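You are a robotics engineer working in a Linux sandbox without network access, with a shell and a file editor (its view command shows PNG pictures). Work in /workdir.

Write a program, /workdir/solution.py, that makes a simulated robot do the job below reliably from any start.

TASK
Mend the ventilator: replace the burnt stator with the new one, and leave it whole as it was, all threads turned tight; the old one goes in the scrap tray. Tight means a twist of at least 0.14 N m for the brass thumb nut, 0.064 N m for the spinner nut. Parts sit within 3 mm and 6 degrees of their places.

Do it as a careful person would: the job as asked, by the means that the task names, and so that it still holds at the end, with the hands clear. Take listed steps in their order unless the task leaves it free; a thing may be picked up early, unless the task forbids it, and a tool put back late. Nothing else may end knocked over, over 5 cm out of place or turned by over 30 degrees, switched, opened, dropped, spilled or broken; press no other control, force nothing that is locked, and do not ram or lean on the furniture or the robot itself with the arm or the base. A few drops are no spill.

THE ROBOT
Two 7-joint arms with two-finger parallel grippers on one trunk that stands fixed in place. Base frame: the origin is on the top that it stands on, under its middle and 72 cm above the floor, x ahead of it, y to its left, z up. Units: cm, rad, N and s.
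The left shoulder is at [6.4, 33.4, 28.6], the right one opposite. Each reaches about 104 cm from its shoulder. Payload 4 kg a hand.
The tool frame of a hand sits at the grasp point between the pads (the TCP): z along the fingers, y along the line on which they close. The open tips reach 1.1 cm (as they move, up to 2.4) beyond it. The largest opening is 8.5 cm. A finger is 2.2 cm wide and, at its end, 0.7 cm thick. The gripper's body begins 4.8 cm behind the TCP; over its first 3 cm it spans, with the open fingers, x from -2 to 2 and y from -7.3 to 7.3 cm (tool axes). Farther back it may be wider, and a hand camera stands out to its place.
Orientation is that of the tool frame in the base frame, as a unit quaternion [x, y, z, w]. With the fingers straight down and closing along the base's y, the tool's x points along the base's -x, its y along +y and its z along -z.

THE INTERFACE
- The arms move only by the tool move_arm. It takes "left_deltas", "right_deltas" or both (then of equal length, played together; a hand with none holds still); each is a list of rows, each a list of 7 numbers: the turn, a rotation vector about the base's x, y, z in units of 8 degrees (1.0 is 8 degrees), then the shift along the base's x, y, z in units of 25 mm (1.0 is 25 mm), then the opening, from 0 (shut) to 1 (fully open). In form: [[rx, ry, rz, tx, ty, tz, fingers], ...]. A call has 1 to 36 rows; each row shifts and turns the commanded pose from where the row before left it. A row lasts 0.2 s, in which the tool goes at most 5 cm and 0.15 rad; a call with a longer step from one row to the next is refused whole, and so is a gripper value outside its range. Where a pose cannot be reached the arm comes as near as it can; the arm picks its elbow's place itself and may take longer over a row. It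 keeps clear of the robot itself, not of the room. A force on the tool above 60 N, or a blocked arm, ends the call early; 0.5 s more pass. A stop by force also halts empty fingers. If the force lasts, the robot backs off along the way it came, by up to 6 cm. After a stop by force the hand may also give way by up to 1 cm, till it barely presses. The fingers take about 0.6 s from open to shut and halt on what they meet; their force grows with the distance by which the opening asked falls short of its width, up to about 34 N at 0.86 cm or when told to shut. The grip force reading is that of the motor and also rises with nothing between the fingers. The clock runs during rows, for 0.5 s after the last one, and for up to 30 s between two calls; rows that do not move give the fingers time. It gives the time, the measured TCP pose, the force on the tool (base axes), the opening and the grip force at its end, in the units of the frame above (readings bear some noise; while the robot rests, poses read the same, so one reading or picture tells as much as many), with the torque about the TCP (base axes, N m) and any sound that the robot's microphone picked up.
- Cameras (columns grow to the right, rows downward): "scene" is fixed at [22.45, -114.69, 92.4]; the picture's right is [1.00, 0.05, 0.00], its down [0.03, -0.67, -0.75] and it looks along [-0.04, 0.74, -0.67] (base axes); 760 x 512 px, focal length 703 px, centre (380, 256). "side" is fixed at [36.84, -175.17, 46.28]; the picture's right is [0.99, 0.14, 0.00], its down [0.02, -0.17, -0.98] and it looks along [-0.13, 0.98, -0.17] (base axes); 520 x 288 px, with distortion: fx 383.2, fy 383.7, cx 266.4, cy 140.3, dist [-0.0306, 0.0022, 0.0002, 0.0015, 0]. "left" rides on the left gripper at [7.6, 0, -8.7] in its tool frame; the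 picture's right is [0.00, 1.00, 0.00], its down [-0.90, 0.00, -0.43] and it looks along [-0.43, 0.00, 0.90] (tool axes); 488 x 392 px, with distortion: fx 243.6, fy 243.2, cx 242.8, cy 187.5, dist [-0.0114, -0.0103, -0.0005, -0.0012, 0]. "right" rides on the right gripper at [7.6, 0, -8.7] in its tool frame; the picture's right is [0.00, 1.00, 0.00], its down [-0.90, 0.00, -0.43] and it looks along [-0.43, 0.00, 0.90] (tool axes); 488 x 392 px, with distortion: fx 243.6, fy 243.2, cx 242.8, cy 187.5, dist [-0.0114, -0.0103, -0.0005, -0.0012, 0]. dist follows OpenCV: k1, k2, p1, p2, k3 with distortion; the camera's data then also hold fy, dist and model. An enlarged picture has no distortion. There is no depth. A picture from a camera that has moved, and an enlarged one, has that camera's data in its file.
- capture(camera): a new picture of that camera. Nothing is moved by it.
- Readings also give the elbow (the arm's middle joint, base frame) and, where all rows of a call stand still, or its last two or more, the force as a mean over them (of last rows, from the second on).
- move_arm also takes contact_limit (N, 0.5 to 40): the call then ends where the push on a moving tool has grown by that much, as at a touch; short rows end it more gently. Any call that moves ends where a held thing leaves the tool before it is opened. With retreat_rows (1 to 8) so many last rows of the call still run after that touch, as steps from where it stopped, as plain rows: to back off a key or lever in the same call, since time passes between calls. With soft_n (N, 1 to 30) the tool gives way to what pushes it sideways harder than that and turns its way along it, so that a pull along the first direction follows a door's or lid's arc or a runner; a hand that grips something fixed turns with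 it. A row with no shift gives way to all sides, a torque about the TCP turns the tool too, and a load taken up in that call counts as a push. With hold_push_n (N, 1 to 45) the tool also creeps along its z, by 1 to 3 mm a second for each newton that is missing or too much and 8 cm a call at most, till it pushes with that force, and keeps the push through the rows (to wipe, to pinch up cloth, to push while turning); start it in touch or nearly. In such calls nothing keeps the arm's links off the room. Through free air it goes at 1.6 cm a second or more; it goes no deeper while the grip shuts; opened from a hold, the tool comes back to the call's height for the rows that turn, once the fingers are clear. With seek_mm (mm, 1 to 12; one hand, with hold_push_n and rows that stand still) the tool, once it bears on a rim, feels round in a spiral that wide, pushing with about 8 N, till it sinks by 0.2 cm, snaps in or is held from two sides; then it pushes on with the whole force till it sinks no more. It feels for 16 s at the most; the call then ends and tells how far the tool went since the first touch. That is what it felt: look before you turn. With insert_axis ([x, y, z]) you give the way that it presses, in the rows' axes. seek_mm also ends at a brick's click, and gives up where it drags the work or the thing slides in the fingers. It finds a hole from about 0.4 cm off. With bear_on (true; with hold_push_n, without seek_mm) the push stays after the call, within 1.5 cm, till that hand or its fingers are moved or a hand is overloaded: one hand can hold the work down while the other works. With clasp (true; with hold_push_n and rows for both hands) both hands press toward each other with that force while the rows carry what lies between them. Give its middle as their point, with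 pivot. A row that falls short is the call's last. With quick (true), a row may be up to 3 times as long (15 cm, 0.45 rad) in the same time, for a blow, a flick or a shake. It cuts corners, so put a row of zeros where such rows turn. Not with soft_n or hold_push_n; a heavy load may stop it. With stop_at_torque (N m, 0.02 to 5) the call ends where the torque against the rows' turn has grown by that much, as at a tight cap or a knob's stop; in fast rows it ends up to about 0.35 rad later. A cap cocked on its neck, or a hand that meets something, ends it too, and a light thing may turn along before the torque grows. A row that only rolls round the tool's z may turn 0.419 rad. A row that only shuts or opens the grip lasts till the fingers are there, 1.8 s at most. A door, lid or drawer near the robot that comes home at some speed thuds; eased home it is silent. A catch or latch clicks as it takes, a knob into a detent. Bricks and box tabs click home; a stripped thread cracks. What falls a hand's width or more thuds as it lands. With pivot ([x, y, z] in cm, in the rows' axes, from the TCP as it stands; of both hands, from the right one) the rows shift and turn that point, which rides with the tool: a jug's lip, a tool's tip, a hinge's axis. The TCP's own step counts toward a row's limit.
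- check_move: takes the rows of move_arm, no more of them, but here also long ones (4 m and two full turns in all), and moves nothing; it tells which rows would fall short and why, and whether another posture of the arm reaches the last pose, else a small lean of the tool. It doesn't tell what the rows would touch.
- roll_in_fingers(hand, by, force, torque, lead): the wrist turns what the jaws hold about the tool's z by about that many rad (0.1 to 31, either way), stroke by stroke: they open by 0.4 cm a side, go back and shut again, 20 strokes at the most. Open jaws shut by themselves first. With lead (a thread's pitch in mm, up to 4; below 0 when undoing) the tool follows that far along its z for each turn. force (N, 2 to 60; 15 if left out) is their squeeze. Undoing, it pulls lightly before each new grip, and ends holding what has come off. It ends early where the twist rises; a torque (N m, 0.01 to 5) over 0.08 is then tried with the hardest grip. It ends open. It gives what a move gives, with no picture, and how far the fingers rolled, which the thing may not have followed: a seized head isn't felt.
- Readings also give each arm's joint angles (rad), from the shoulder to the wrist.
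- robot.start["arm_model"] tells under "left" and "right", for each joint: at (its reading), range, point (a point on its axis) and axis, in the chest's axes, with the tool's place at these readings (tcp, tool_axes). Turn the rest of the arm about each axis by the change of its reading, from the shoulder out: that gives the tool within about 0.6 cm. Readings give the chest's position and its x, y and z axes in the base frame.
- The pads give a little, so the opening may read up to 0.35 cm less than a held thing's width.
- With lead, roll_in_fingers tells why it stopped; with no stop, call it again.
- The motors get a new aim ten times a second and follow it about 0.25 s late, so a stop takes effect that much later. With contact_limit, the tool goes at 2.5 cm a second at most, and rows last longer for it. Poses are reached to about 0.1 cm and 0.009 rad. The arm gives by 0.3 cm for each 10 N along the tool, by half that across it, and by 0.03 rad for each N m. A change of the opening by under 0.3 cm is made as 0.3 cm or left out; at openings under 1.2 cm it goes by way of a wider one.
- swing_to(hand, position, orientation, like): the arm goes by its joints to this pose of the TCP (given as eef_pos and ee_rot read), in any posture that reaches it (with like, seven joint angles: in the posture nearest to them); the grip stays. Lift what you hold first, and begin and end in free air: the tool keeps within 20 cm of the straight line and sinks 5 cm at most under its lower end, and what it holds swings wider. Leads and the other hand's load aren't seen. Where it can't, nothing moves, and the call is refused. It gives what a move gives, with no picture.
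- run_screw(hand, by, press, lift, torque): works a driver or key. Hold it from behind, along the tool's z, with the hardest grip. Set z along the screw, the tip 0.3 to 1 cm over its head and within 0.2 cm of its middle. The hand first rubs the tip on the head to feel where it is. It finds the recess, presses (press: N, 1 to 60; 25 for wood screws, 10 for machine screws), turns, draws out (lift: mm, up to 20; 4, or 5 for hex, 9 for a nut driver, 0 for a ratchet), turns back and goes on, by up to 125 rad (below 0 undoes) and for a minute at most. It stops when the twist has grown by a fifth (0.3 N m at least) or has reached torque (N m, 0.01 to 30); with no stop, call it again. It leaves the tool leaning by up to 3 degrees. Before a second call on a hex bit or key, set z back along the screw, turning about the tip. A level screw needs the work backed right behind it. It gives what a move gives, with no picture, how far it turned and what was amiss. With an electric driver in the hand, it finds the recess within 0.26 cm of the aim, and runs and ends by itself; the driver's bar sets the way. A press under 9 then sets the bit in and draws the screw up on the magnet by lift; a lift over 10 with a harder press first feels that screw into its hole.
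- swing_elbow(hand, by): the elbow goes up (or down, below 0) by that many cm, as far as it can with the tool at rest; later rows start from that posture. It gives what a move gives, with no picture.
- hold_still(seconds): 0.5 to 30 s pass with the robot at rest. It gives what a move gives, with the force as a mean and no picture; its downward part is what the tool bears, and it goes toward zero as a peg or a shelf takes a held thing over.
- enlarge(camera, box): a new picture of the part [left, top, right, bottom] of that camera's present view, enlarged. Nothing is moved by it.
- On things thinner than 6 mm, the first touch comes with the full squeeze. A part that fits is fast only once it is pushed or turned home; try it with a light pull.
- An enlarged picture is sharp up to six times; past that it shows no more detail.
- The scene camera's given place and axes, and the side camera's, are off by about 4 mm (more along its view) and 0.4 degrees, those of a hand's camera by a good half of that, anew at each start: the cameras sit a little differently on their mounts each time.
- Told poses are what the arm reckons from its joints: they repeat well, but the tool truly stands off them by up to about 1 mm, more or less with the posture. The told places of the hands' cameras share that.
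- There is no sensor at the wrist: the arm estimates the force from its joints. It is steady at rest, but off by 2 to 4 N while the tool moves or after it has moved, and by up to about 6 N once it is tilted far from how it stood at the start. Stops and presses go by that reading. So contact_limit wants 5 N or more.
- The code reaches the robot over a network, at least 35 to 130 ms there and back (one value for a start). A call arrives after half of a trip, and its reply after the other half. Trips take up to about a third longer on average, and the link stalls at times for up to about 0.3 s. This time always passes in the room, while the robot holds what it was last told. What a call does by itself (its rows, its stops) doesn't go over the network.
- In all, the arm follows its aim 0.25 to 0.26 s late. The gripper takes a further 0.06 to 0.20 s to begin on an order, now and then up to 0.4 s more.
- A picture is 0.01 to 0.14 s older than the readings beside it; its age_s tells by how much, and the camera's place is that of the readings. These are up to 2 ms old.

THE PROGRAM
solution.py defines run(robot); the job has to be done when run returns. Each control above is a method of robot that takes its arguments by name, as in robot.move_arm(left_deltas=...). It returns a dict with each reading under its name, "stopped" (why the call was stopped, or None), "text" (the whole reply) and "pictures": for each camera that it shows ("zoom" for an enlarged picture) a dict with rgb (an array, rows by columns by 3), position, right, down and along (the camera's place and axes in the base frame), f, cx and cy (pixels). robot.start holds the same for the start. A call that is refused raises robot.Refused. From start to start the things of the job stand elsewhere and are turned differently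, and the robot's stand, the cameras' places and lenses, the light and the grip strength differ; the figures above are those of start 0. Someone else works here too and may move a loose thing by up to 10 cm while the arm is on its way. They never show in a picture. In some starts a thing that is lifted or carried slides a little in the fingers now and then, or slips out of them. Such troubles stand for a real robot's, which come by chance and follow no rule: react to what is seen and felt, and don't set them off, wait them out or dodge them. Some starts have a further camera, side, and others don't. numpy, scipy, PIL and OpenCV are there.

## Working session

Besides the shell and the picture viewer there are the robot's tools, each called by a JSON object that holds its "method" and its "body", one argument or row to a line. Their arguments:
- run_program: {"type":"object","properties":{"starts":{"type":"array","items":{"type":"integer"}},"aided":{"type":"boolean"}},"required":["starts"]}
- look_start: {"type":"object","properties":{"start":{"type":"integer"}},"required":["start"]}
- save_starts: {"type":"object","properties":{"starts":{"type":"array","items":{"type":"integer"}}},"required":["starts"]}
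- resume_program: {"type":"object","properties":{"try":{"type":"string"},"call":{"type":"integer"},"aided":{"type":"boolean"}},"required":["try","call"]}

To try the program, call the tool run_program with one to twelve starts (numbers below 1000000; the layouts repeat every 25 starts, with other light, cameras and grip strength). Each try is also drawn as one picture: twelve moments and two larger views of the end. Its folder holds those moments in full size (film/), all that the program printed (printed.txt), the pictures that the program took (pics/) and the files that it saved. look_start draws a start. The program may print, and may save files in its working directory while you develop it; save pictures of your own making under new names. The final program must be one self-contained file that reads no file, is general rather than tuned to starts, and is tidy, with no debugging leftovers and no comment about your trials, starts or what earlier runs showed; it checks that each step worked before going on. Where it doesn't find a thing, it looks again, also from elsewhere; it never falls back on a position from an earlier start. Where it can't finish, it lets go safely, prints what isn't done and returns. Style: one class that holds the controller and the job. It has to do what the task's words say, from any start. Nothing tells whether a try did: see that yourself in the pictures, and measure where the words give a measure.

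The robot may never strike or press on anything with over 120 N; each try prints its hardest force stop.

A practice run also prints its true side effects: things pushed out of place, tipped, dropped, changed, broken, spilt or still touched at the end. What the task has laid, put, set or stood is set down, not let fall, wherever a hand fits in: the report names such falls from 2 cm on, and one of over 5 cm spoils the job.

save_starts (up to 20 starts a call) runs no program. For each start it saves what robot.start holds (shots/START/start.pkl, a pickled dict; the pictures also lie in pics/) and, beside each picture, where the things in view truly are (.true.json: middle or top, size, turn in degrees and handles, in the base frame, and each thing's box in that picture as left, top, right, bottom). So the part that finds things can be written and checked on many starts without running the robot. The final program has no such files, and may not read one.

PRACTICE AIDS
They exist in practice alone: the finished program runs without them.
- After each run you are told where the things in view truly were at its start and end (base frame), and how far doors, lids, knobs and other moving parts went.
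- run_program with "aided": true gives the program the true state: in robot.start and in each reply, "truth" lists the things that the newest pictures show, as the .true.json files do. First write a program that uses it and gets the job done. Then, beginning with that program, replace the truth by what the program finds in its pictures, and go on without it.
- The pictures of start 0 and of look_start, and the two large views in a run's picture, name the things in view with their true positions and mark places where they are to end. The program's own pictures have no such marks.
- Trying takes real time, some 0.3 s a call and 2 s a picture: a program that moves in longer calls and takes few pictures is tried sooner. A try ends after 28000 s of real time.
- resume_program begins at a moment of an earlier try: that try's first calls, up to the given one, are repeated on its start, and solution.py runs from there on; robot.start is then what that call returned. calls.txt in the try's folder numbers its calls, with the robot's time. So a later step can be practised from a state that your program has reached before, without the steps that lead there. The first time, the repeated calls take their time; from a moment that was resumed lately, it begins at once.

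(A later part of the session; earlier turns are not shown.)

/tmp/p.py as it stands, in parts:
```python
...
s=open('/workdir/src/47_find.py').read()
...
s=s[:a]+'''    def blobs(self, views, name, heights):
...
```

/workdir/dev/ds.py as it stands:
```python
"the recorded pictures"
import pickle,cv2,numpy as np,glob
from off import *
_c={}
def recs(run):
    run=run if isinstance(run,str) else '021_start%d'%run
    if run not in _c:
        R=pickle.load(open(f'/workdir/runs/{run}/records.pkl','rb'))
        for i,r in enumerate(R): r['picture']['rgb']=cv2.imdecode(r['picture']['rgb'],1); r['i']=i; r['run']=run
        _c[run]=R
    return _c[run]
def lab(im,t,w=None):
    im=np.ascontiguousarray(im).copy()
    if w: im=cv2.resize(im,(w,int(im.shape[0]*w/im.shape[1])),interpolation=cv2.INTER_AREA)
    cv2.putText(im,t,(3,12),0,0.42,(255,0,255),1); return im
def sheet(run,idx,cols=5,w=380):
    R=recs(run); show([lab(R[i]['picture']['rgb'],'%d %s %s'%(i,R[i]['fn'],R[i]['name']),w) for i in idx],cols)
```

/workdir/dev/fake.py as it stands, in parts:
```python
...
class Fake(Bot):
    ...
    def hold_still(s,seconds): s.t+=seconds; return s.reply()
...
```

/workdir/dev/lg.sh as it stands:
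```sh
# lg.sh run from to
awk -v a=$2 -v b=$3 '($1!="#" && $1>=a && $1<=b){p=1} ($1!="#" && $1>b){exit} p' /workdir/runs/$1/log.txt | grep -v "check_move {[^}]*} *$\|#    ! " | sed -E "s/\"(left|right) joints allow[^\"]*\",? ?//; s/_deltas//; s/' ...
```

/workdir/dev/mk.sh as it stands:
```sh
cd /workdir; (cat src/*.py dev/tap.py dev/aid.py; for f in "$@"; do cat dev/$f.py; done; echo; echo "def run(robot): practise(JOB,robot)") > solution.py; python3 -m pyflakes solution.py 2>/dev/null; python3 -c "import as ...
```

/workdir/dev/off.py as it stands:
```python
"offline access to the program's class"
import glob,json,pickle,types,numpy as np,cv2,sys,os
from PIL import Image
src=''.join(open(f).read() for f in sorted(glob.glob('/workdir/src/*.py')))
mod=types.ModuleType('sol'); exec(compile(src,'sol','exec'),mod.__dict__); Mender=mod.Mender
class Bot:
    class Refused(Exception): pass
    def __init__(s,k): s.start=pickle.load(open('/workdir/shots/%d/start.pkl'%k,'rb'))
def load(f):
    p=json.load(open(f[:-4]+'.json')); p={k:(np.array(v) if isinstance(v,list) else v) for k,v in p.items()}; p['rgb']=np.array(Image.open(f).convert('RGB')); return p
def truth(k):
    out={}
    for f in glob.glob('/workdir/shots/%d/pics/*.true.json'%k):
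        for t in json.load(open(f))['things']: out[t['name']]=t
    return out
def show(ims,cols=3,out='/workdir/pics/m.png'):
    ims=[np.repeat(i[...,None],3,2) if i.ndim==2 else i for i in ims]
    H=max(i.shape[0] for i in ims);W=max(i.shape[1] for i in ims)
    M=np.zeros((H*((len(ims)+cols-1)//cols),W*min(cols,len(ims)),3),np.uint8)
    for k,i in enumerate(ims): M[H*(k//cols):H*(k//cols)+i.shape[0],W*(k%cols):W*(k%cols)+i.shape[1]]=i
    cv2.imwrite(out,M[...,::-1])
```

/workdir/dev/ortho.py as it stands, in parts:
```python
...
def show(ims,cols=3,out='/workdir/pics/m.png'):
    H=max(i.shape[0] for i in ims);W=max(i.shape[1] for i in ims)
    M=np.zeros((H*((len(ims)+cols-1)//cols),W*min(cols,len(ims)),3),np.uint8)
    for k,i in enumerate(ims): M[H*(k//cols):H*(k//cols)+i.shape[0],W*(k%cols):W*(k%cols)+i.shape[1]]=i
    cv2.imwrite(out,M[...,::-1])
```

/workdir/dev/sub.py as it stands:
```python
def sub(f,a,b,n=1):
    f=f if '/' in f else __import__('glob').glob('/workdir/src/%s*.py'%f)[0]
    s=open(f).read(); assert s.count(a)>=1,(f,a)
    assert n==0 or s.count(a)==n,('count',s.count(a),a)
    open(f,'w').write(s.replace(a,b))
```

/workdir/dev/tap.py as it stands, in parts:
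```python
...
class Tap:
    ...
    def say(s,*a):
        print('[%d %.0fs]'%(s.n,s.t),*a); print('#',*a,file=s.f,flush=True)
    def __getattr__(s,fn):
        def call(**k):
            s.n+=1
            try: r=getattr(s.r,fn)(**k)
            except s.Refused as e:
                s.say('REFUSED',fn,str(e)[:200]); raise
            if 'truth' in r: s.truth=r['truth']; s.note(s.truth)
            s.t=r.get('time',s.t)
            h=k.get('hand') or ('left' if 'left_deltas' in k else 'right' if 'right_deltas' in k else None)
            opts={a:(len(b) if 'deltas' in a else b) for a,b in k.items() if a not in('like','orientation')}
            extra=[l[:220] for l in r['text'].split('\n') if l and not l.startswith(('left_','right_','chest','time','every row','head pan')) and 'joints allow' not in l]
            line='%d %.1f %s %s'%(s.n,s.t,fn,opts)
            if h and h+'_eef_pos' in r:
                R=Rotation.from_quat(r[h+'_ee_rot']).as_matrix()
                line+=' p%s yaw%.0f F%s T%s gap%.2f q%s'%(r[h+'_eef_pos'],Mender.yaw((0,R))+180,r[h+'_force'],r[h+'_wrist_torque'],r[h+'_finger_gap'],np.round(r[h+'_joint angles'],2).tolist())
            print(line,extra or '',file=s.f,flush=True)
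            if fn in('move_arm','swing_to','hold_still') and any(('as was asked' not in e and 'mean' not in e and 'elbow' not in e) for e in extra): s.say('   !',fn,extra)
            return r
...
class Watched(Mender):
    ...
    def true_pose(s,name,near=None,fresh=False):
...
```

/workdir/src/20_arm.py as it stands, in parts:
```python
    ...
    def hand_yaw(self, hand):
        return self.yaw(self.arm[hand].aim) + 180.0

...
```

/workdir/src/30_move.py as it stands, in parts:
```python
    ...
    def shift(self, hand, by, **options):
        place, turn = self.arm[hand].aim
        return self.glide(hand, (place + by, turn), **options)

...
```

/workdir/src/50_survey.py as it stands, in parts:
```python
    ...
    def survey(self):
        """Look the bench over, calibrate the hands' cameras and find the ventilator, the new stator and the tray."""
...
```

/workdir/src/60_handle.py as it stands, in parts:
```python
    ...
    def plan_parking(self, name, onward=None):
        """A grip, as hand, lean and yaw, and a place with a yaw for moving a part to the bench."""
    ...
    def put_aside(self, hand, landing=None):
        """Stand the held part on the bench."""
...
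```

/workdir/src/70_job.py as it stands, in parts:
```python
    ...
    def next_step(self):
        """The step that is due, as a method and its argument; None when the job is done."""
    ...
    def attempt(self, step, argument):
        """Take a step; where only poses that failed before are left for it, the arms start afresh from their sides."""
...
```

```bash
cd /workdir/runs; for r in 033_start*; do echo "=== $r"; grep -n "False\|lose \|LOST\|BLOCKED\|failed\|  ! \|examined\|stand_up\|unwind\|REFUSED" $r/printed.txt | grep -v "comes_off\|force changed\|try " | cut -c1-230 | head -40; done
```

```text
=== 033_start72
37:[268 388s]    ! move_arm ['stopped in row 2 (left hand): the held thing left the tool; the commanded pose is now the measured one']
38:[268 388s] lose collar
39:[271 390s] LOST collar ['dust coll [25.7, -10.0, 0.7] y80 t0']
45:[320 448s]    examined collar True ([25.62, -10.08, 0.7], 0, 0.52) stands TRUE ['dust coll [25.7, -10.0, 0.7] y80 t0'] rec 45
89:[544 902s]    ! move_arm ['stopped in row 20 (right hand): the held thing left the tool; the commanded pose is now the measured one']
90:[544 902s] lose new stator
91:[547 905s] LOST new stator ['new stato [12.3, -53.1, 2.2] y-43 t180']
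97:[596 957s]    examined new stator True ([12.33, -53.2, 2.15], 0, 0.66) stands TRUE ['new stato [12.3, -53.1, 2.2] y-43 t180'] rec 76
103:[619 1022s] lose new stator
104:[622 1025s] LOST new stator ['new stato [14.5, -40.2, 2.2] y134 t180']
110:[670 1078s]    examined new stator True ([14.48, -40.24, 2.15], 0, 0.51) stands TRUE ['new stato [14.5, -40.2, 2.2] y134 t180'] rec 90
165:[965 1611s]    held impeller False 0.59 moved [0.04, 0.45, -0.31] tilt 6.4 err [0.06, 0.49, -0.32] 0.3 tilt 0 rec 117
175:[1006 1652s]    held impeller False 0.57 moved [0.05, 0.5, -0.38] tilt 6.8 err [0.04, 0.45, -0.29] 0.3 tilt 0 rec 124
185:[1048 1694s]    held impeller False 0.6 moved [0.06, 0.49, -0.28] tilt 6.9 err [0.07, 0.43, -0.31] 0.1 tilt 0 rec 131
195:[1090 1736s]    held impeller False 0.59 moved [0.07, 0.5, -0.32] tilt 7.4 err [0.06, 0.48, -0.27] 0.1 tilt 0 rec 138
205:[1132 1778s]    held impeller False 0.59 moved [0.08, 0.44, -0.36] tilt 6.4 err [0.04, 0.46, -0.27] -0.2 tilt 0 rec 145
215:[1173 1820s]    held impeller False 0.58 moved [0.05, 0.52, -0.3] tilt 7.6 err [0.03, 0.56, -0.29] -0.1 tilt 0 rec 152
226:[1220 1868s]    held impeller False 0.57 moved [-0.01, 0.5, -0.31] tilt 6.1 err [0.01, 0.47, -0.15] 0.1 tilt 1 rec 160
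236:[1262 1913s]    held impeller False 0.58 moved [0.04, 0.52, -0.41] tilt 6.7 err [0.0, 0.45, -0.31] 0.1 tilt 0 rec 167
246:[1301 1952s]    held impeller False 0.62 moved [0.03, 0.37, -0.34] tilt 5.6 err [0.02, 0.38, -0.25] -0.1 tilt 0 rec 174
=== 033_start73
89:[557 894s]    pinch failed
90:[557 894s] lose shell
91:[557 894s]     take -> False
92:[558 894s] LOST shell ['front mot [-6.6, -8.1, 1.8] y90 t0']
98:[609 947s]    examined shell True ([-6.63, -8.07, 0.4], 179, None) lost TRUE ['front mot [-6.6, -8.1, 1.8] y90 t0'] rec 68
114:    s.robot.capture(camera='scene'); s.robot.say('LOST',name,[brief(t) for t in s.robot.truth if t['name']==NAMES.get(s.kind(name),name)]); return super().regain(name)
=== 033_start74
58:[396 700s] lose second nut
59:[399 703s] LOST second nut ['brass thu [15.0, 6.5, 0.9] y-55 t0', 'brass thu [21.7, 39.4, 1.1] y165 t90']
66:[453 766s]    examined second nut True ([21.76, 39.46, 1.01], 90, None) lost TRUE ['brass thu [15.0, 6.5, 0.9] y-55 t0', 'brass thu [21.7, 39.4, 1.1] y165 t90'] rec 52
67:[453 766s] stand_up second nut left yaw 252.0 lean -45 -> 45 left 0 width 2.2 rating -5.1 to [24.0, 38.0, 0.0] 372.0
70:[469 799s] lose second nut
71:[473 806s] lose second nut
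72:[474 806s] LOST second nut ['brass thu [15.0, 6.5, 0.9] y-55 t0', 'brass thu [24.2, 38.2, 0.9] y-123 t0']
78:[523 862s]    examined second nut True ([24.23, 38.18, 0.9], 0, 0.62) stands TRUE ['brass thu [15.0, 6.5, 0.9] y-55 t0', 'brass thu [24.2, 38.2, 0.9] y-123 t0'] rec 64
166:[942 1582s]    ! move_arm ['stopped in row 4 (right hand): the held thing left the tool; the commanded pose is now the measured one']
167:[942 1582s] lose impeller
168:[945 1585s] LOST impeller ['fan impel [29.0, 5.1, 1.7] y117 t0']
175:[998 1648s]    examined impeller True ([28.92, 4.37, 1.7], 0, 0.65) stands TRUE ['fan impel [29.0, 5.1, 1.7] y117 t0'] rec 116
=== 033_start76
77:[460 750s]    ! move_arm ['stopped in row 5 (right hand): the held thing left the tool; the commanded pose is now the measured one']
78:[460 750s] lose burnt stator
79:[463 753s] LOST burnt stator ['burnt sta [14.2, -10.1, 4.3] y90 t0']
86:[520 822s]    examined burnt stator True ([14.19, -10.03, 4.3], 0, 0.54) built TRUE ['burnt sta [14.2, -10.1, 4.3] y90 t0'] rec 60
=== 033_start78
119:[733 1226s]    pinch failed
120:[733 1226s] lose first nut
121:[733 1226s]     take -> False
122:[734 1226s] LOST first nut ['brass thu [6.8, 25.1, 0.9] y-97 t0', 'brass thu [16.2, 28.0, 8.3] y-165 t0']
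125:[749 1236s] unwind right
126:[749 1236s]     unwind -> False
127:[749 1236s]    BLOCKED right [9.0, 20.0, 21.1] 0
128:[769 1254s] unwind right
129:[769 1254s]     unwind -> False
130:[769 1254s]    BLOCKED right [9.0, 20.0, 21.1] 200
134:[801 1283s]    examined first nut True ([6.76, 25.1, 0.9], 0, 0.64) stands TRUE ['brass thu [6.8, 25.1, 0.9] y-97 t0', 'brass thu [16.2, 28.0, 8.3] y-165 t0'] rec 79
=== 033_start79
=== 033_start83
83:[523 831s]    ! move_arm ['stopped in row 4 (right hand): the held thing left the tool; the commanded pose is now the measured one']
84:[523 831s] lose new stator
85:[526 833s] LOST new stator ['new stato [18.1, -30.3, 2.2] y137 t0']
92:[588 893s]    examined new stator True ([18.09, -30.21, 2.15], 0, 0.75) stands TRUE ['new stato [18.1, -30.3, 2.2] y137 t0'] rec 64
146:[892 1441s]    ! move_arm ['stopped in row 4 (left hand): the held thing left the tool; the commanded pose is now the measured one']
147:[892 1441s] lose impeller
148:[893 1442s]    ! move_arm ['heard: thud, thud']
149:[895 1444s] LOST impeller ['fan impel [59.1, 74.4, -70.3] y-173 t180']
183:    s.robot.capture(camera='scene'); s.robot.say('LOST',name,[brief(t) for t in s.robot.truth if t['name']==NAMES.get(s.kind(name),name)]); return super().regain(name)
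=== 033_start84
29:[247 354s]    held impeller False 0.64 moved [0.15, 0.37, -0.25] tilt 5.9 err [0.12, 0.36, -0.16] -0.8 tilt 0 rec 28
30:[247 354s] lose impeller
31:[251 362s] lose impeller
32:[252 362s] LOST impeller ['fan impel [19.6, -44.0, 1.7] y102 t0']
39:[310 430s]    examined impeller True ([19.36, -44.53, 1.7], 0, 0.66) stands TRUE ['fan impel [19.6, -44.0, 1.7] y102 t0'] rec 40
139:[873 1427s]    held impeller False 0.58 moved [0.11, 0.49, -0.3] tilt 6.3 err [0.07, 0.46, -0.21] -0.4 tilt 0 rec 87
142:[873 1427s] unwind left
143:[873 1427s]     unwind -> False
144:[873 1427s]    BLOCKED left [-11.5, -36.4, 9.6] 233
147:[873 1427s] unwind left
148:[873 1427s]     unwind -> False
149:[873 1427s]    BLOCKED left [-11.5, -39.4, 9.6] 233
152:[873 1427s] unwind left
153:[873 1427s]     unwind -> False
154:[873 1427s]    BLOCKED left [-14.3, -38.2, 9.6] 203
157:[873 1427s] unwind left
158:[873 1427s]     unwind -> False
159:[873 1427s]    BLOCKED left [-14.5, -36.4, 9.6] 233
169:[913 1501s]    held impeller False 0.58 moved [0.13, 0.37, -0.33] tilt 6.4 err [0.09, 0.42, -0.24] -0.4 tilt 0 rec 94
```

```bash
cd /workdir/dev; sh lg.sh 033_start83 884 895 230; echo; sh lg.sh 033_start72 536 547 230; echo;  sh lg.sh 033_start72 612 622 230; echo; sh lg.sh 033_start74 388 399 230; echo; sh lg.sh 033_start74 936 944 230
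```

```text
884 1431.4 capture {camera: left} [taken]
#    inspect impeller True 0.68 [21.04,55.95,0.0] err [0.01,-0.05,0.0] 0.8 tilt 0  rec 89
886 1432.5 move_arm {left: 2} p[21.07,55.86,11.14] yaw-14 F[-0.6,-0.5,3.2] T[0.04,-0.1,0.05] gap5.35 q[-0.39,0.32,0.75,2.35,-0.39,0.59,1.69] 
887 1435.9 move_arm {left: 14,contact_limit: 9} p[21.09,55.9,4.61] yaw-14 F[-1.0,0.4,2.0] T[-0.03,-0.16,-0.01] gap5.35 q[-0.63,0.51,0.48,2.42,-0.71,0.35,1.99] 
888 1436.6 move_arm {left: 1} p[21.11,55.9,4.64] yaw-14 F[-1.0,0.4,2.0] T[-0.03,-0.16,-0.02] gap5.35 q[-0.63,0.5,0.48,2.42,-0.71,0.35,1.98] 
889 1438.1 move_arm {left: 1} p[20.92,56.04,4.72] yaw-14 F[-0.6,0.2,1.2] T[0.01,-0.11,-0.08] gap5.35 q[-0.63,0.5,0.48,2.42,-0.7,0.35,1.99] 
890 1438.9 move_arm {left: 1} p[21.02,55.97,4.76] yaw-14 F[-1.6,0.0,1.6] T[0.01,-0.24,-0.07] gap5.35 q[-0.63,0.5,0.48,2.42,-0.71,0.35,1.98] 
891 1440.0 move_arm {left: 1} p[21.02,55.97,4.76] yaw-14 F[-1.5,-0.3,1.8] T[0.06,-0.24,-0.08] gap4.00 q[-0.63,0.5,0.48,2.42,-0.7,0.35,1.98] 
892 1441.3 move_arm {left: 4} p[21.05,55.95,8.72] yaw-14 F[-0.8,-0.6,-1.0] T[0.06,-0.19,-0.15] gap2.76 q[-0.48,0.39,0.66,2.38,-0.51,0.5,1.81] [stopped in row 4 (left hand): the held thing left the tool; the commanded pose is now t
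# lose impeller
893 1442.4 move_arm {left: 1} p[21.06,55.97,8.71] yaw-14 F[-0.7,-0.2,-0.4] T[0.0,-0.17,-0.11] gap5.35 q[-0.48,0.39,0.66,2.38,-0.51,0.5,1.81] [heard: thud,thud]
894 1443.8 move_arm {left: 4} p[21.03,55.98,14.69] yaw-14 F[-0.4,-1.5,2.1] T[0.27,0.06,-0.01] gap5.35 q[-0.3,0.22,0.83,2.3,-0.25,0.71,1.55] 
895 1443.8 capture {camera: scene} [taken]
# LOST impeller [fan impel [59.1,74.4,-70.3] y-173 t180]
# regain impeller
# search impeller

537 888.0 move_arm {right: 1} p[23.36,-45.12,8.46] yaw202 F[-0.4,0.1,1.1] T[0.05,-0.12,0.18] gap8.50 q[0.59,1.22,1.04,1.96,-0.27,1.26,-2.1] 
538 891.0 move_arm {right: 12,contact_limit: 9} p[21.38,-45.92,3.04] yaw201 F[-0.5,0.3,1.4] T[0.25,-0.13,0.3] gap8.50 q[0.55,1.33,0.96,1.99,-0.36,1.14,-2.1] 
539 891.8 move_arm {right: 1} p[21.28,-45.8,3.06] yaw202 F[-0.5,0.7,1.9] T[0.16,-0.19,0.26] gap8.50 q[0.56,1.33,0.96,2.0,-0.36,1.14,-2.1] 
540 893.0 move_arm {right: 1} p[21.29,-45.79,3.06] yaw202 F[-0.4,1.9,1.7] T[0.0,-0.18,0.37] gap7.38 q[0.56,1.33,0.96,2.0,-0.36,1.14,-2.1] 
541 894.4 move_arm {right: 4} p[21.31,-45.77,7.03] yaw201 F[-1.0,-0.1,-1.8] T[0.38,-0.51,0.24] gap7.38 q[0.58,1.24,1.02,2.02,-0.29,1.18,-2.09] 
# insert right 179.91
542 897.1 swing_elbow {hand: right,by: 25.0} p[21.3,-45.79,6.99] yaw202 F[-0.2,1.1,-4.9] T[0.0,-0.06,0.31] gap7.38 q[0.03,0.94,0.15,2.0,0.33,1.19,-2.93] [right hand out of reach,approached as far as the arm can: row 1]
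544 902.5 move_arm {right: 20} p[20.29,-37.15,12.72] yaw-12 F[-1.1,-0.8,1.2] T[0.2,-0.27,0.06] gap6.23 q[-0.41,0.9,-0.65,2.01,0.4,1.48,-1.08] [stopped in row 20 (right hand): the held thing left the tool; the commanded pose is now
# lose new stator
545 903.7 move_arm {right: 1} p[20.29,-37.15,12.7] yaw-12 F[-1.0,-0.8,0.4] T[0.19,-0.19,0.05] gap8.50 q[-0.41,0.9,-0.65,2.01,0.4,1.48,-1.08] 
546 905.0 move_arm {right: 4} p[20.26,-37.16,18.72] yaw-12 F[-1.2,0.0,1.8] T[0.12,-0.26,0.2] gap8.50 q[-0.45,0.76,-0.7,1.99,0.32,1.61,-1.03] 
547 905.0 capture {camera: scene} [taken]
# LOST new stator [new stato [12.3,-53.1,2.2] y-43 t180]
# regain new stator
# search new stator

612 1006.7 move_arm {right: 1} p[15.25,-55.9,8.27] yaw137 F[-1.3,0.8,2.1] T[-0.07,-0.22,0.21] gap8.50 q[-0.74,1.02,0.36,1.66,0.0,1.51,-2.78] 
613 1009.7 move_arm {right: 12,contact_limit: 9} p[13.69,-54.43,2.92] yaw137 F[-1.3,0.1,3.4] T[-0.14,-0.43,0.2] gap8.50 q[-0.71,1.13,0.41,1.71,-0.07,1.37,-2.74] 
614 1010.9 move_arm {right: 1} p[13.71,-54.45,2.91] yaw137 F[0.1,0.9,3.4] T[-0.11,-0.29,0.32] gap7.38 q[-0.71,1.13,0.41,1.71,-0.07,1.37,-2.74] 
615 1012.3 move_arm {right: 4} p[13.71,-54.47,6.94] yaw137 F[-0.9,-0.4,-4.0] T[-0.04,-0.38,0.15] gap7.38 q[-0.69,1.04,0.44,1.74,-0.04,1.43,-2.72] 
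# insert right 539.92
616 1013.8 swing_elbow {hand: right,by: 25.0} p[13.66,-54.52,6.87] yaw137 F[-0.9,1.6,-3.2] T[-0.2,-0.3,0.29] gap7.38 q[-0.92,1.0,0.09,1.73,0.15,1.44,-2.99] [right hand out of reach,approached as far as the arm can: row 1]
618 1020.2 move_arm {right: 25} p[25.79,-41.83,12.65] yaw-22 F[-1.6,0.5,-4.4] T[0.08,-0.25,0.32] gap7.38 q[-0.96,1.18,-1.0,1.71,0.44,1.74,-0.74] 
619 1022.4 swing_elbow {hand: right,by: 25.0} p[25.8,-41.81,12.65] yaw-23 F[-1.9,1.0,2.4] T[0.0,-0.44,0.35] gap6.23 q[-0.59,0.91,-0.29,1.72,0.13,1.58,-0.2] [right hand out of reach,approached as far as the arm can: row 1]
# lose new stator
620 1023.6 move_arm {right: 1} p[25.8,-41.81,12.65] yaw-23 F[-1.8,1.1,2.3] T[0.0,-0.43,0.36] gap8.50 q[-0.59,0.91,-0.29,1.72,0.13,1.58,-0.2] 
621 1025.0 move_arm {right: 4} p[25.76,-41.8,18.61] yaw-23 F[-0.8,0.2,2.2] T[0.16,-0.27,0.18] gap8.50 q[-0.6,0.78,-0.3,1.71,0.1,1.71,-0.19] 
622 1025.0 capture {camera: scene} [taken]
# LOST new stator [new stato [14.5,-40.2,2.2] y134 t180]
# regain new stator
# search new stator

389 688.9 move_arm {right: 2} p[16.66,27.51,17.62] yaw-45 F[1.0,-1.6,1.4] T[0.2,0.16,0.11] gap3.55 q[1.42,0.79,0.16,1.1,-0.21,1.21,-2.03] 
390 692.3 move_arm {right: 14,contact_limit: 9} p[16.56,27.61,11.05] yaw-45 F[1.6,-0.1,1.2] T[0.1,0.38,0.31] gap3.55 q[1.43,0.86,0.15,1.19,-0.23,1.06,-2.01] 
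391 693.1 move_arm {right: 1} p[16.41,27.77,11.13] yaw-45 F[1.4,-0.5,0.3] T[0.09,0.22,0.13] gap3.55 q[1.43,0.86,0.15,1.18,-0.22,1.06,-2.02] 
392 694.3 move_arm {right: 1} p[16.42,27.78,11.12] yaw-45 F[1.7,-0.2,0.3] T[0.11,0.23,0.14] gap2.20 q[1.43,0.86,0.15,1.18,-0.22,1.06,-2.02] 
393 695.8 move_arm {right: 4} p[16.44,27.79,12.35] yaw-45 F[1.0,-1.0,1.0] T[0.07,0.31,-0.01] gap2.20 q[1.43,0.84,0.15,1.17,-0.22,1.09,-2.02] 
394 697.4 move_arm {right: 5} p[16.44,27.69,18.36] yaw-45 F[1.4,-1.3,0.9] T[0.18,0.24,-0.22] gap2.20 q[1.43,0.78,0.16,1.09,-0.21,1.23,-2.04] 
# put_aside right ([21.0,38.0,0.0],-75.1)
# set_down right [21.0,38.0,0.0] -75.1
396 699.8 move_arm {right: 8} p[21.28,37.62,7.48] yaw-75 F[1.3,-1.1,1.4] T[0.09,0.21,-0.11] gap1.15 q[1.41,1.17,0.27,0.62,-0.31,1.28,-2.55] 
# lose second nut
397 701.0 move_arm {right: 1} p[21.22,37.51,7.41] yaw-75 F[2.0,-1.0,0.9] T[0.1,0.34,-0.13] gap3.55 q[1.41,1.17,0.27,0.63,-0.31,1.28,-2.55] 
398 702.6 move_arm {right: 4} p[21.33,37.51,13.48] yaw-75 F[0.5,-0.1,1.6] T[0.08,0.1,0.02] gap3.55 q[1.4,1.13,0.28,0.52,-0.3,1.42,-2.57] 
399 702.6 capture {camera: scene} [taken]
# LOST second nut [brass thu [15.0,6.5,0.9] y-55 t0,brass thu [21.7,39.4,1.1] y165 t90]
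# regain second nut
# search second nut

936 1575.2 hold_still {seconds: 0.5} 
937 1575.2 capture {camera: right} [taken]
#    inspect impeller True 0.7 [28.63,3.44,0.0] err [0.07,-0.02,0.0] 0.4 tilt 0  rec 104
939 1576.5 move_arm {right: 2} p[28.7,3.52,11.21] yaw-2 F[-0.3,-0.7,0.2] T[0.13,-0.02,0.2] gap5.35 q[1.19,0.54,0.26,1.85,-0.18,0.78,-0.87] 
940 1579.9 move_arm {right: 14,contact_limit: 9} p[28.67,3.44,4.67] yaw-2 F[-0.2,0.3,0.8] T[-0.09,-0.04,0.16] gap5.35 q[1.16,0.66,0.21,1.91,-0.23,0.6,-0.83] 
941 1581.2 move_arm {right: 1} p[28.68,3.47,4.71] yaw-2 F[-0.2,0.7,1.2] T[-0.1,-0.05,0.15] gap4.00 q[1.16,0.66,0.21,1.91,-0.23,0.6,-0.83] 
942 1582.5 move_arm {right: 4} p[28.67,3.5,8.71] yaw-2 F[1.6,1.3,0.1] T[-0.2,0.14,-0.05] gap2.75 q[1.18,0.58,0.24,1.88,-0.2,0.7,-0.86] [stopped in row 4 (right hand): the held thing left the tool; the commanded pose is now the mea
# lose impeller
943 1583.6 move_arm {right: 1} p[28.67,3.5,8.68] yaw-2 F[1.5,1.2,0.2] T[-0.19,0.14,-0.08] gap5.35 q[1.18,0.58,0.24,1.88,-0.2,0.7,-0.86] 
944 1585.0 move_arm {right: 4} p[28.61,3.49,14.71] yaw-2 F[1.3,-1.4,-0.6] T[0.17,0.24,0.0] gap5.35 q[1.2,0.47,0.26,1.82,-0.16,0.87,-0.9] 
```

```bash
cd /workdir/dev; cat t28.py; python3 t28.py 2>&1 | tail -40
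```

```text
"real slip-outs and slides in the logs: which part, how long after the grip, what became of it"
import glob,re,sys
for f in sorted(glob.glob('/workdir/runs/02[1-9]_*/log.txt')+glob.glob('/workdir/runs/03*/log.txt')):
    L=open(f).read().split('\n'); take=None; t0=None; n=0; out=[]; takes=0; T=0
    for i,l in enumerate(L):
        if l.startswith(('# take','# stand_up')): take=l[2:40]; t0=None; forced=False
        if l.startswith('# FORCED'): forced=True
        m=re.match(r'(\d+) ([\d.]+) (\w+) .*p\[(.*?)\].*gap([\d.]+)',l)
        if not m: continue
        t,g=float(m.group(2)),float(m.group(5)); T=t
        if take and t0 is None and n and g<pg-0.6 and "_deltas': 1}" in l and 0.5<g: t0=t; p0=m.group(4); takes+=1
        pg=g; n=1
        if 'left the tool' in l and t0 and not forced:
            nxt=[x for x in L[i:i+14] if x.startswith('# LOST')]
            out.append('   %s | %.1fs after grip at [%s] -> [%s] %s'%(take,t-t0,p0,m.group(4),nxt[0][7:110] if nxt else '')); t0=-1e9; forced=True
    if T>400: print(f.split('/')[3],'takes',takes,'T',T); [print(o) for o in out]
023_start32 takes 19 T 1691.9
023_start33 takes 14 T 1482.6
023_start44 takes 15 T 1592.4
024_start35 takes 7 T 924.7
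024_start36 takes 21 T 1950.1
   take second nut left 0 -44.94 | 3.1s after grip at [16.23, -12.0, 11.55] -> [16.22, -11.97, 18.81] 
   take second nut left 0 -35.98 | 3.2s after grip at [9.16, -8.43, 3.05] -> [14.11, -11.66, 15.36] 
024_start37 takes 18 T 2797.3
   take burnt stator right -60 180.0 | 4.4s after grip at [20.94, -24.98, 5.26] -> [20.89, -24.95, 12.11] 
024_start49 takes 5 T 580.9
025_start53 takes 11 T 1058.1
025_start55 takes 14 T 1500.9
025_start60 takes 14 T 1448.5
025_start62 takes 14 T 1445.4
027_start56 takes 15 T 2567.9
   stand_up spinner right yaw 156.0 lean  | 5.4s after grip at [27.9, 12.71, 2.56] -> [32.75, 6.8, 6.99] spinner ['spinner n [26.5, 5.2, 1.2] y172 t0']
   stand_up shell left yaw 198.0 lean -60 | 8.5s after grip at [15.41, 7.7, 4.33] -> [16.84, 8.34, 9.1] shell ['front mot [10.5, 13.3, 1.9] y-13 t174']
027_start57 takes 21 T 2189.4
027_start59 takes 2 T 1054.7
   take impeller left -18 318.4 | 5.9s after grip at [8.68, -14.43, 15.36] -> [16.36, -16.13, 24.79] impeller ['fan impel [112.0, -26.8, -70.3] y-73 t0']
027_start61 takes 22 T 2492.4
   stand_up second nut left yaw 96.0 lean | 1.4s after grip at [18.44, -8.45, 5.61] -> [18.51, -8.42, 7.47] second nut ['brass thu [7.5, -10.3, 0.9] y176 t0', 'brass thu [18.5, -8.5, 3.3] y-125 t0']
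027_start66 takes 3 T 544.8
027_start69 takes 20 T 2164.1
027_start71 takes 15 T 3027.8
   take new stator right -60 106.7 | 4.5s after grip at [27.17, -30.99, 3.09] -> [27.75, -26.28, 11.01] new stator ['new stato [27.8, -29.9, 2.2] y-161 t0']
033_start72 takes 25 T 2191.4
   take collar left 0 300.2 | 11.3s after grip at [19.12, -25.03, 11.49] -> [25.61, -10.08, 6.11] collar ['dust coll [25.7, -10.0, 0.7] y80 t0']
   take new stator right -60 201.28 | 9.5s after grip at [21.29, -45.79, 3.06] -> [20.29, -37.15, 12.72] new stator ['new stato [12.3, -53.1, 2.2] y-43 t180']
033_start73 takes 9 T 944.9
033_start74 takes 18 T 1927.8
   take impeller right 0 358.48 | 1.3s after grip at [28.68, 3.47, 4.71] -> [28.67, 3.5, 8.71] impeller ['fan impel [29.0, 5.1, 1.7] y117 t0']
033_start76 takes 15 T 1543.5
   take burnt stator right -60 179.86 | 6.0s after grip at [15.91, -10.05, 5.17] -> [15.92, -10.04, 18.31] burnt stator ['burnt sta [14.2, -10.1, 4.3] y90 t0']
033_start78 takes 17 T 1769.1
033_start79 takes 14 T 1500.4
033_start83 takes 14 T 1844.8
   take new stator right -60 224.72 | 4.7s after grip at [20.23, -28.91, 3.04] -> [20.02, -27.37, 7.56] new stator ['new stato [18.1, -30.3, 2.2] y137 t0']
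   take impeller left 0 345.8 | 1.3s after grip at [21.02, 55.97, 4.76] -> [21.05, 55.95, 8.72] impeller ['fan impel [59.1, 74.4, -70.3] y-173 t180']
033_start84 takes 16 T 1723.2
```

```bash
cd /workdir/dev; python3 - <<'E'
from ds import *
R=recs('033_start72'); Q=recs('033_start83')
a=[r for r in R if r['fn']=='fallen' and 'stator' in r['name']]; b=[r for r in Q if r['fn']=='fallen' and 'stator' in r['name']]
show([lab(r['picture']['rgb'],'%s %d'%(r['run'],r['i']),470) for r in a+b],4)
E
```

```text
(no output)
```

View /workdir/pics/m.png

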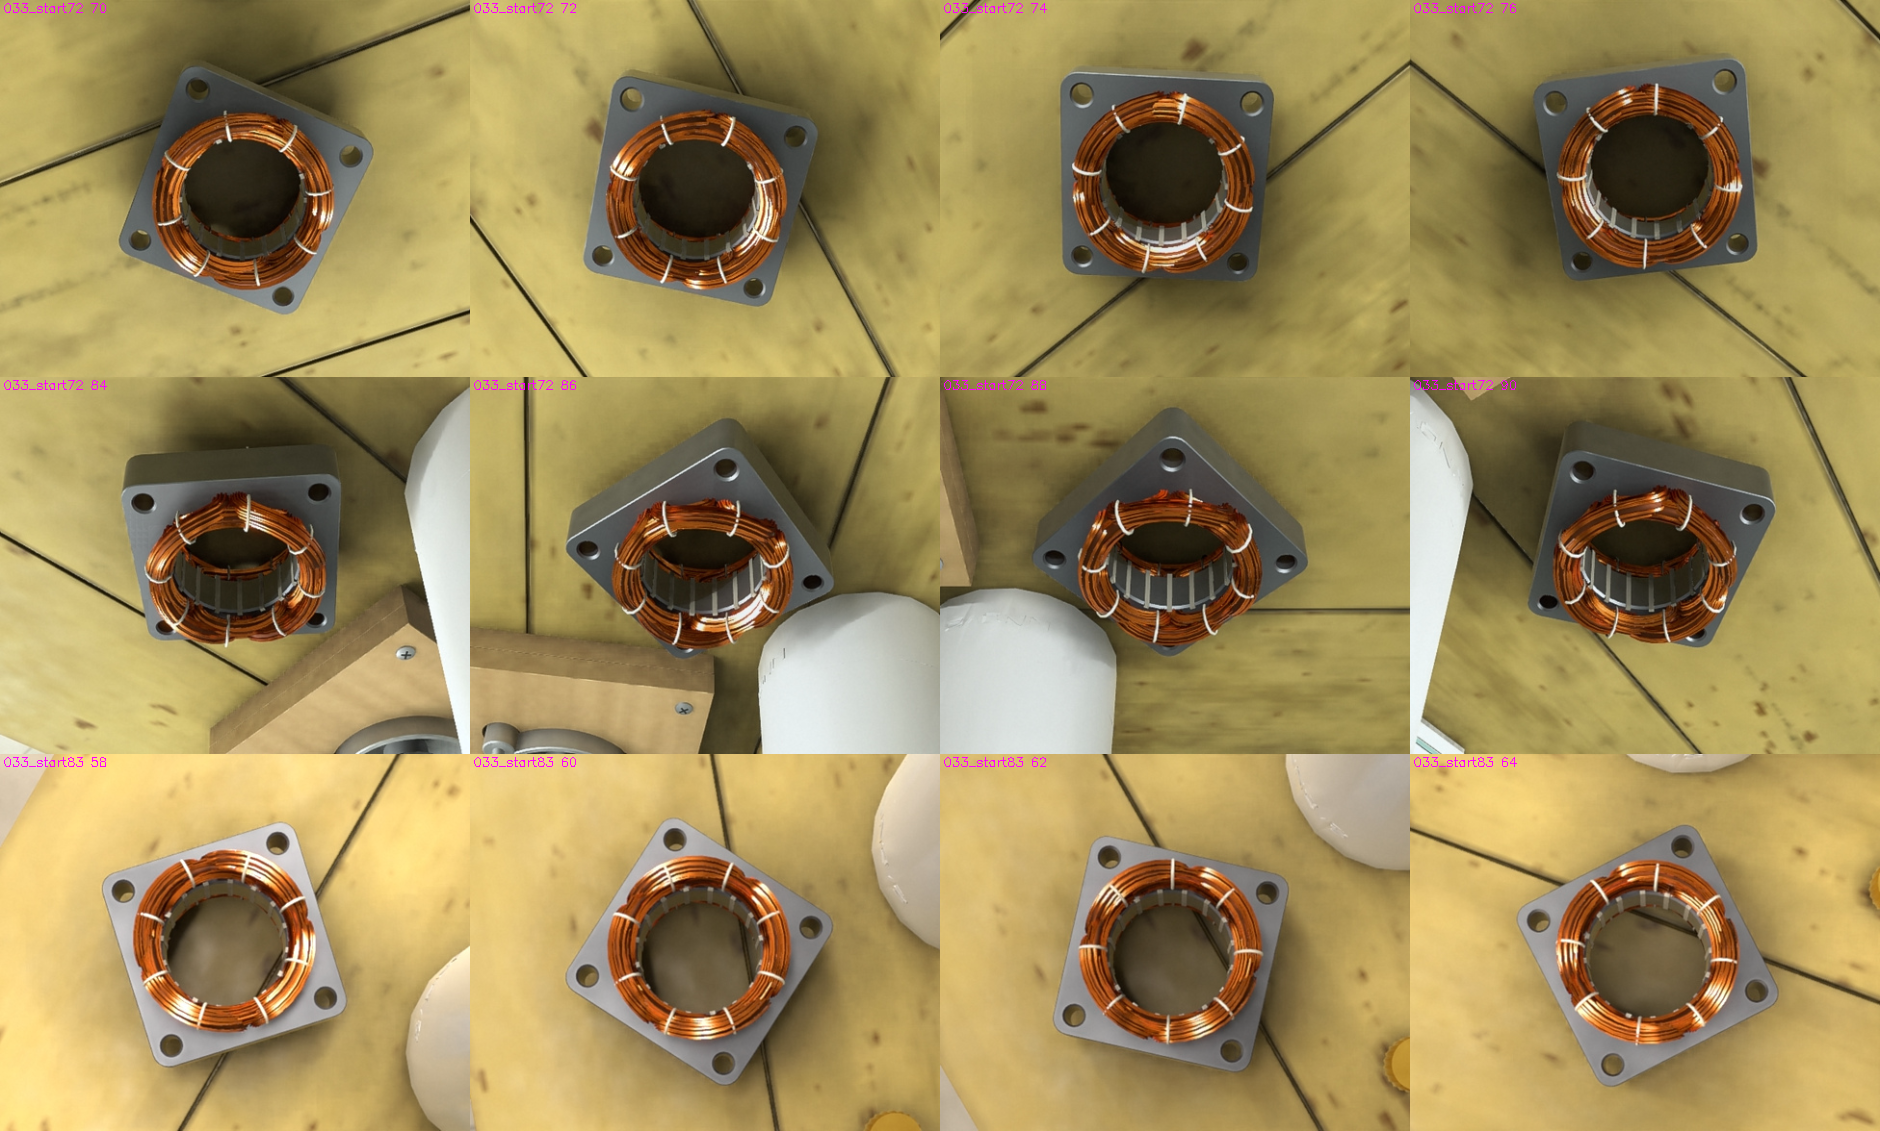

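```bash
cd /workdir/dev; cat > t31.py <<'E'
import glob,re,collections,numpy as np
S=collections.defaultdict(list)
for f in sorted(glob.glob('/workdir/runs/02[3-9]_*/log.txt')+glob.glob('/workdir/runs/03*/log.txt')):
    take=None; pg=None
    for l in open(f):
        if l.startswith('# take'): take=re.match(r'# take (.*?) (left|right)',l)[1].split()[-1]; st=0
        m=re.match(r'(\d+) ([\d.]+) (\w+) .*gap([\d.]+)',l)
        if not m: continue
        g=float(m[4])
        if take and st==0 and pg and g<pg-0.6 and "_deltas': 1}" in l and pg-g<2.7: S[take].append(g); S[take+' open'].append(pg); st=1; held=[g]
        elif take and st==1:
            if abs(g-held[0])<0.5: held.append(g)
            else: S[take+' min'].append(min(held)); S[take+' drop'].append(held[0]-min(held)); take=None
        pg=g
for k in sorted(S): print(k,len(S[k]),np.percentile(S[k],(0,5,25,50,75,95,100)).round(2))
E
python3 t31.py; grep -h "grip_force" ../runs/033_start83/calls.txt | head -3; head -5 ../runs/033_start83/calls.txt | cut -c1-300
```

```text
collar 59 [2.03 2.05 2.07 2.08 2.08 2.09 2.09]
collar drop 59 [0. 0. 0. 0. 0. 0. 0.]
collar min 59 [2.03 2.05 2.07 2.08 2.08 2.09 2.09]
collar open 59 [3.46 3.47 3.48 3.51 3.56 3.57 3.6 ]
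impeller 69 [3.95 3.99 3.99 4.   4.   4.01 4.02]
impeller drop 69 [0.   0.   0.   0.   0.   0.   0.05]
impeller min 69 [3.95 3.97 3.99 4.   4.   4.01 4.02]
impeller open 69 [5.31 5.31 5.35 5.37 5.39 5.41 5.45]
nut 107 [0.93 2.11 2.13 2.16 2.2  2.21 2.23]
nut drop 107 [0.   0.   0.   0.   0.   0.   0.06]
nut min 107 [0.93 2.11 2.13 2.16 2.2  2.21 2.21]
nut open 107 [3.47 3.55 3.56 3.6  3.64 3.65 3.7 ]
shell 67 [0.96 2.11 2.11 2.11 2.12 2.18 7.4 ]
shell drop 67 [0. 0. 0. 0. 0. 0. 0.]
shell min 67 [0.96 2.11 2.11 2.11 2.12 2.18 7.4 ]
shell open 67 [3.46 3.47 3.52 3.56 3.57 3.64 8.53]
spinner 51 [3.07 3.08 3.15 3.17 3.19 3.2  3.2 ]
spinner drop 51 [0.   0.   0.   0.   0.   0.02 0.04]
spinner min 51 [3.07 3.08 3.15 3.17 3.19 3.2  3.2 ]
spinner open 51 [4.55 4.56 4.59 4.6  4.61 4.65 4.65]
stator 72 [7.38 7.39 7.39 7.4  7.41 7.41 7.41]
stator drop 72 [0. 0. 0. 0. 0. 0. 0.]
stator min 72 [7.38 7.39 7.39 7.4  7.41 7.41 7.41]
stator open 72 [8.46 8.47 8.51 8.52 8.53 8.53 8.53]
1 1.4 s swing_elbow
2 2.2 s swing_elbow
3 2.3 s check_move
4 7.3 s move_arm
5 8.8 s swing_to
```

```bash
cd /workdir/dev; python3 - <<'E'
from sub import sub
sub('10','''    FULL_GAP = 8.5
''','''    FULL_GAP, SQUEEZE = 8.5, 0.25
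''')
sub('60','''        """Close the fingers on something of this width. Returns False after letting go and backing out."""
        if abs(self.grip(hand, max(width - 1.2, 0.0)) - width + 0.05) < leeway:
            return True
''','''        """Close the fingers on something of this width and ease their squeeze. Returns False after backing out."""
        gap = self.grip(hand, max(width - 1.2, 0.0))
        if abs(gap - width + 0.05) < leeway:
            self.grip(hand, gap - self.SQUEEZE)
            return True
''')
sub('30','''self.now[hand + "_finger_gap"] < held.width - 0.7:''','''self.now[hand + "_finger_gap"] < self.arm[hand].gap + self.SQUEEZE / 2:''')
E
sed -i "s/T%s gap%.2f q%s'%(/T%s gap%.2f gf%.0f q%s'%(/; s/r\[h+'_finger_gap'\],np.round/r[h+'_finger_gap'],r[h+'_grip_force'],np.round/" tap.py
cat > juggle.py <<'E'

class Juggle(Checked):
    "carries the impeller and the new stator to and fro, to see where they land when they slip"
    def mend(s):
        s.survey()
        while 'impeller' in s.built or s.lost or any(a.held for a in s.arm.values()):
            with suppress(s.Slipped,s.Blocked): s.attempt(*s.next_step())
        names=['impeller','new stator','spinner']
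        for k in range(36):
            name=names[k%len(names)]
            try:
                grip,landing=s.plan_parking(name); h=grip[0]
                if s.take(name,*grip):
                    s.shift(h,6*s.UP,stride=1.5); s.put_aside(h,landing)
            except s.Slipped:
                s.robot.hold_still(seconds=1); s.robot.capture(camera='scene'); s.robot.capture(camera=h); t=s.true_pose(name)
                s.robot.say('SLIP',name,grip,'tcp',(s.arm[h].aim[0]-6*s.UP).round(1),'yaw',round(s.hand_yaw(h)),'from',s.things[name][0].round(1),'by',(t[0]-s.things[name][0]).round(1),'tilt',t[2].get('tilt'))
            except (s.Blocked,RuntimeError) as e: s.robot.say('ERR',e)
            if name in s.lost and not s.arm[h].held:
                s.robot.capture(camera='scene'); s.robot.capture(camera=h); t=s.true_pose(name); s.lost.remove(name); s.things[name]=(t[0]*[1,1,0],t[1])
                if abs(t[0][2])>0.5 or t[2].get('tilt') not in((0,180) if 'stator' in name else (0,)): names.remove(name)
            if not names: break
JOB=Juggle
E
sh mk.sh juggle
```

```text
(no output)
```

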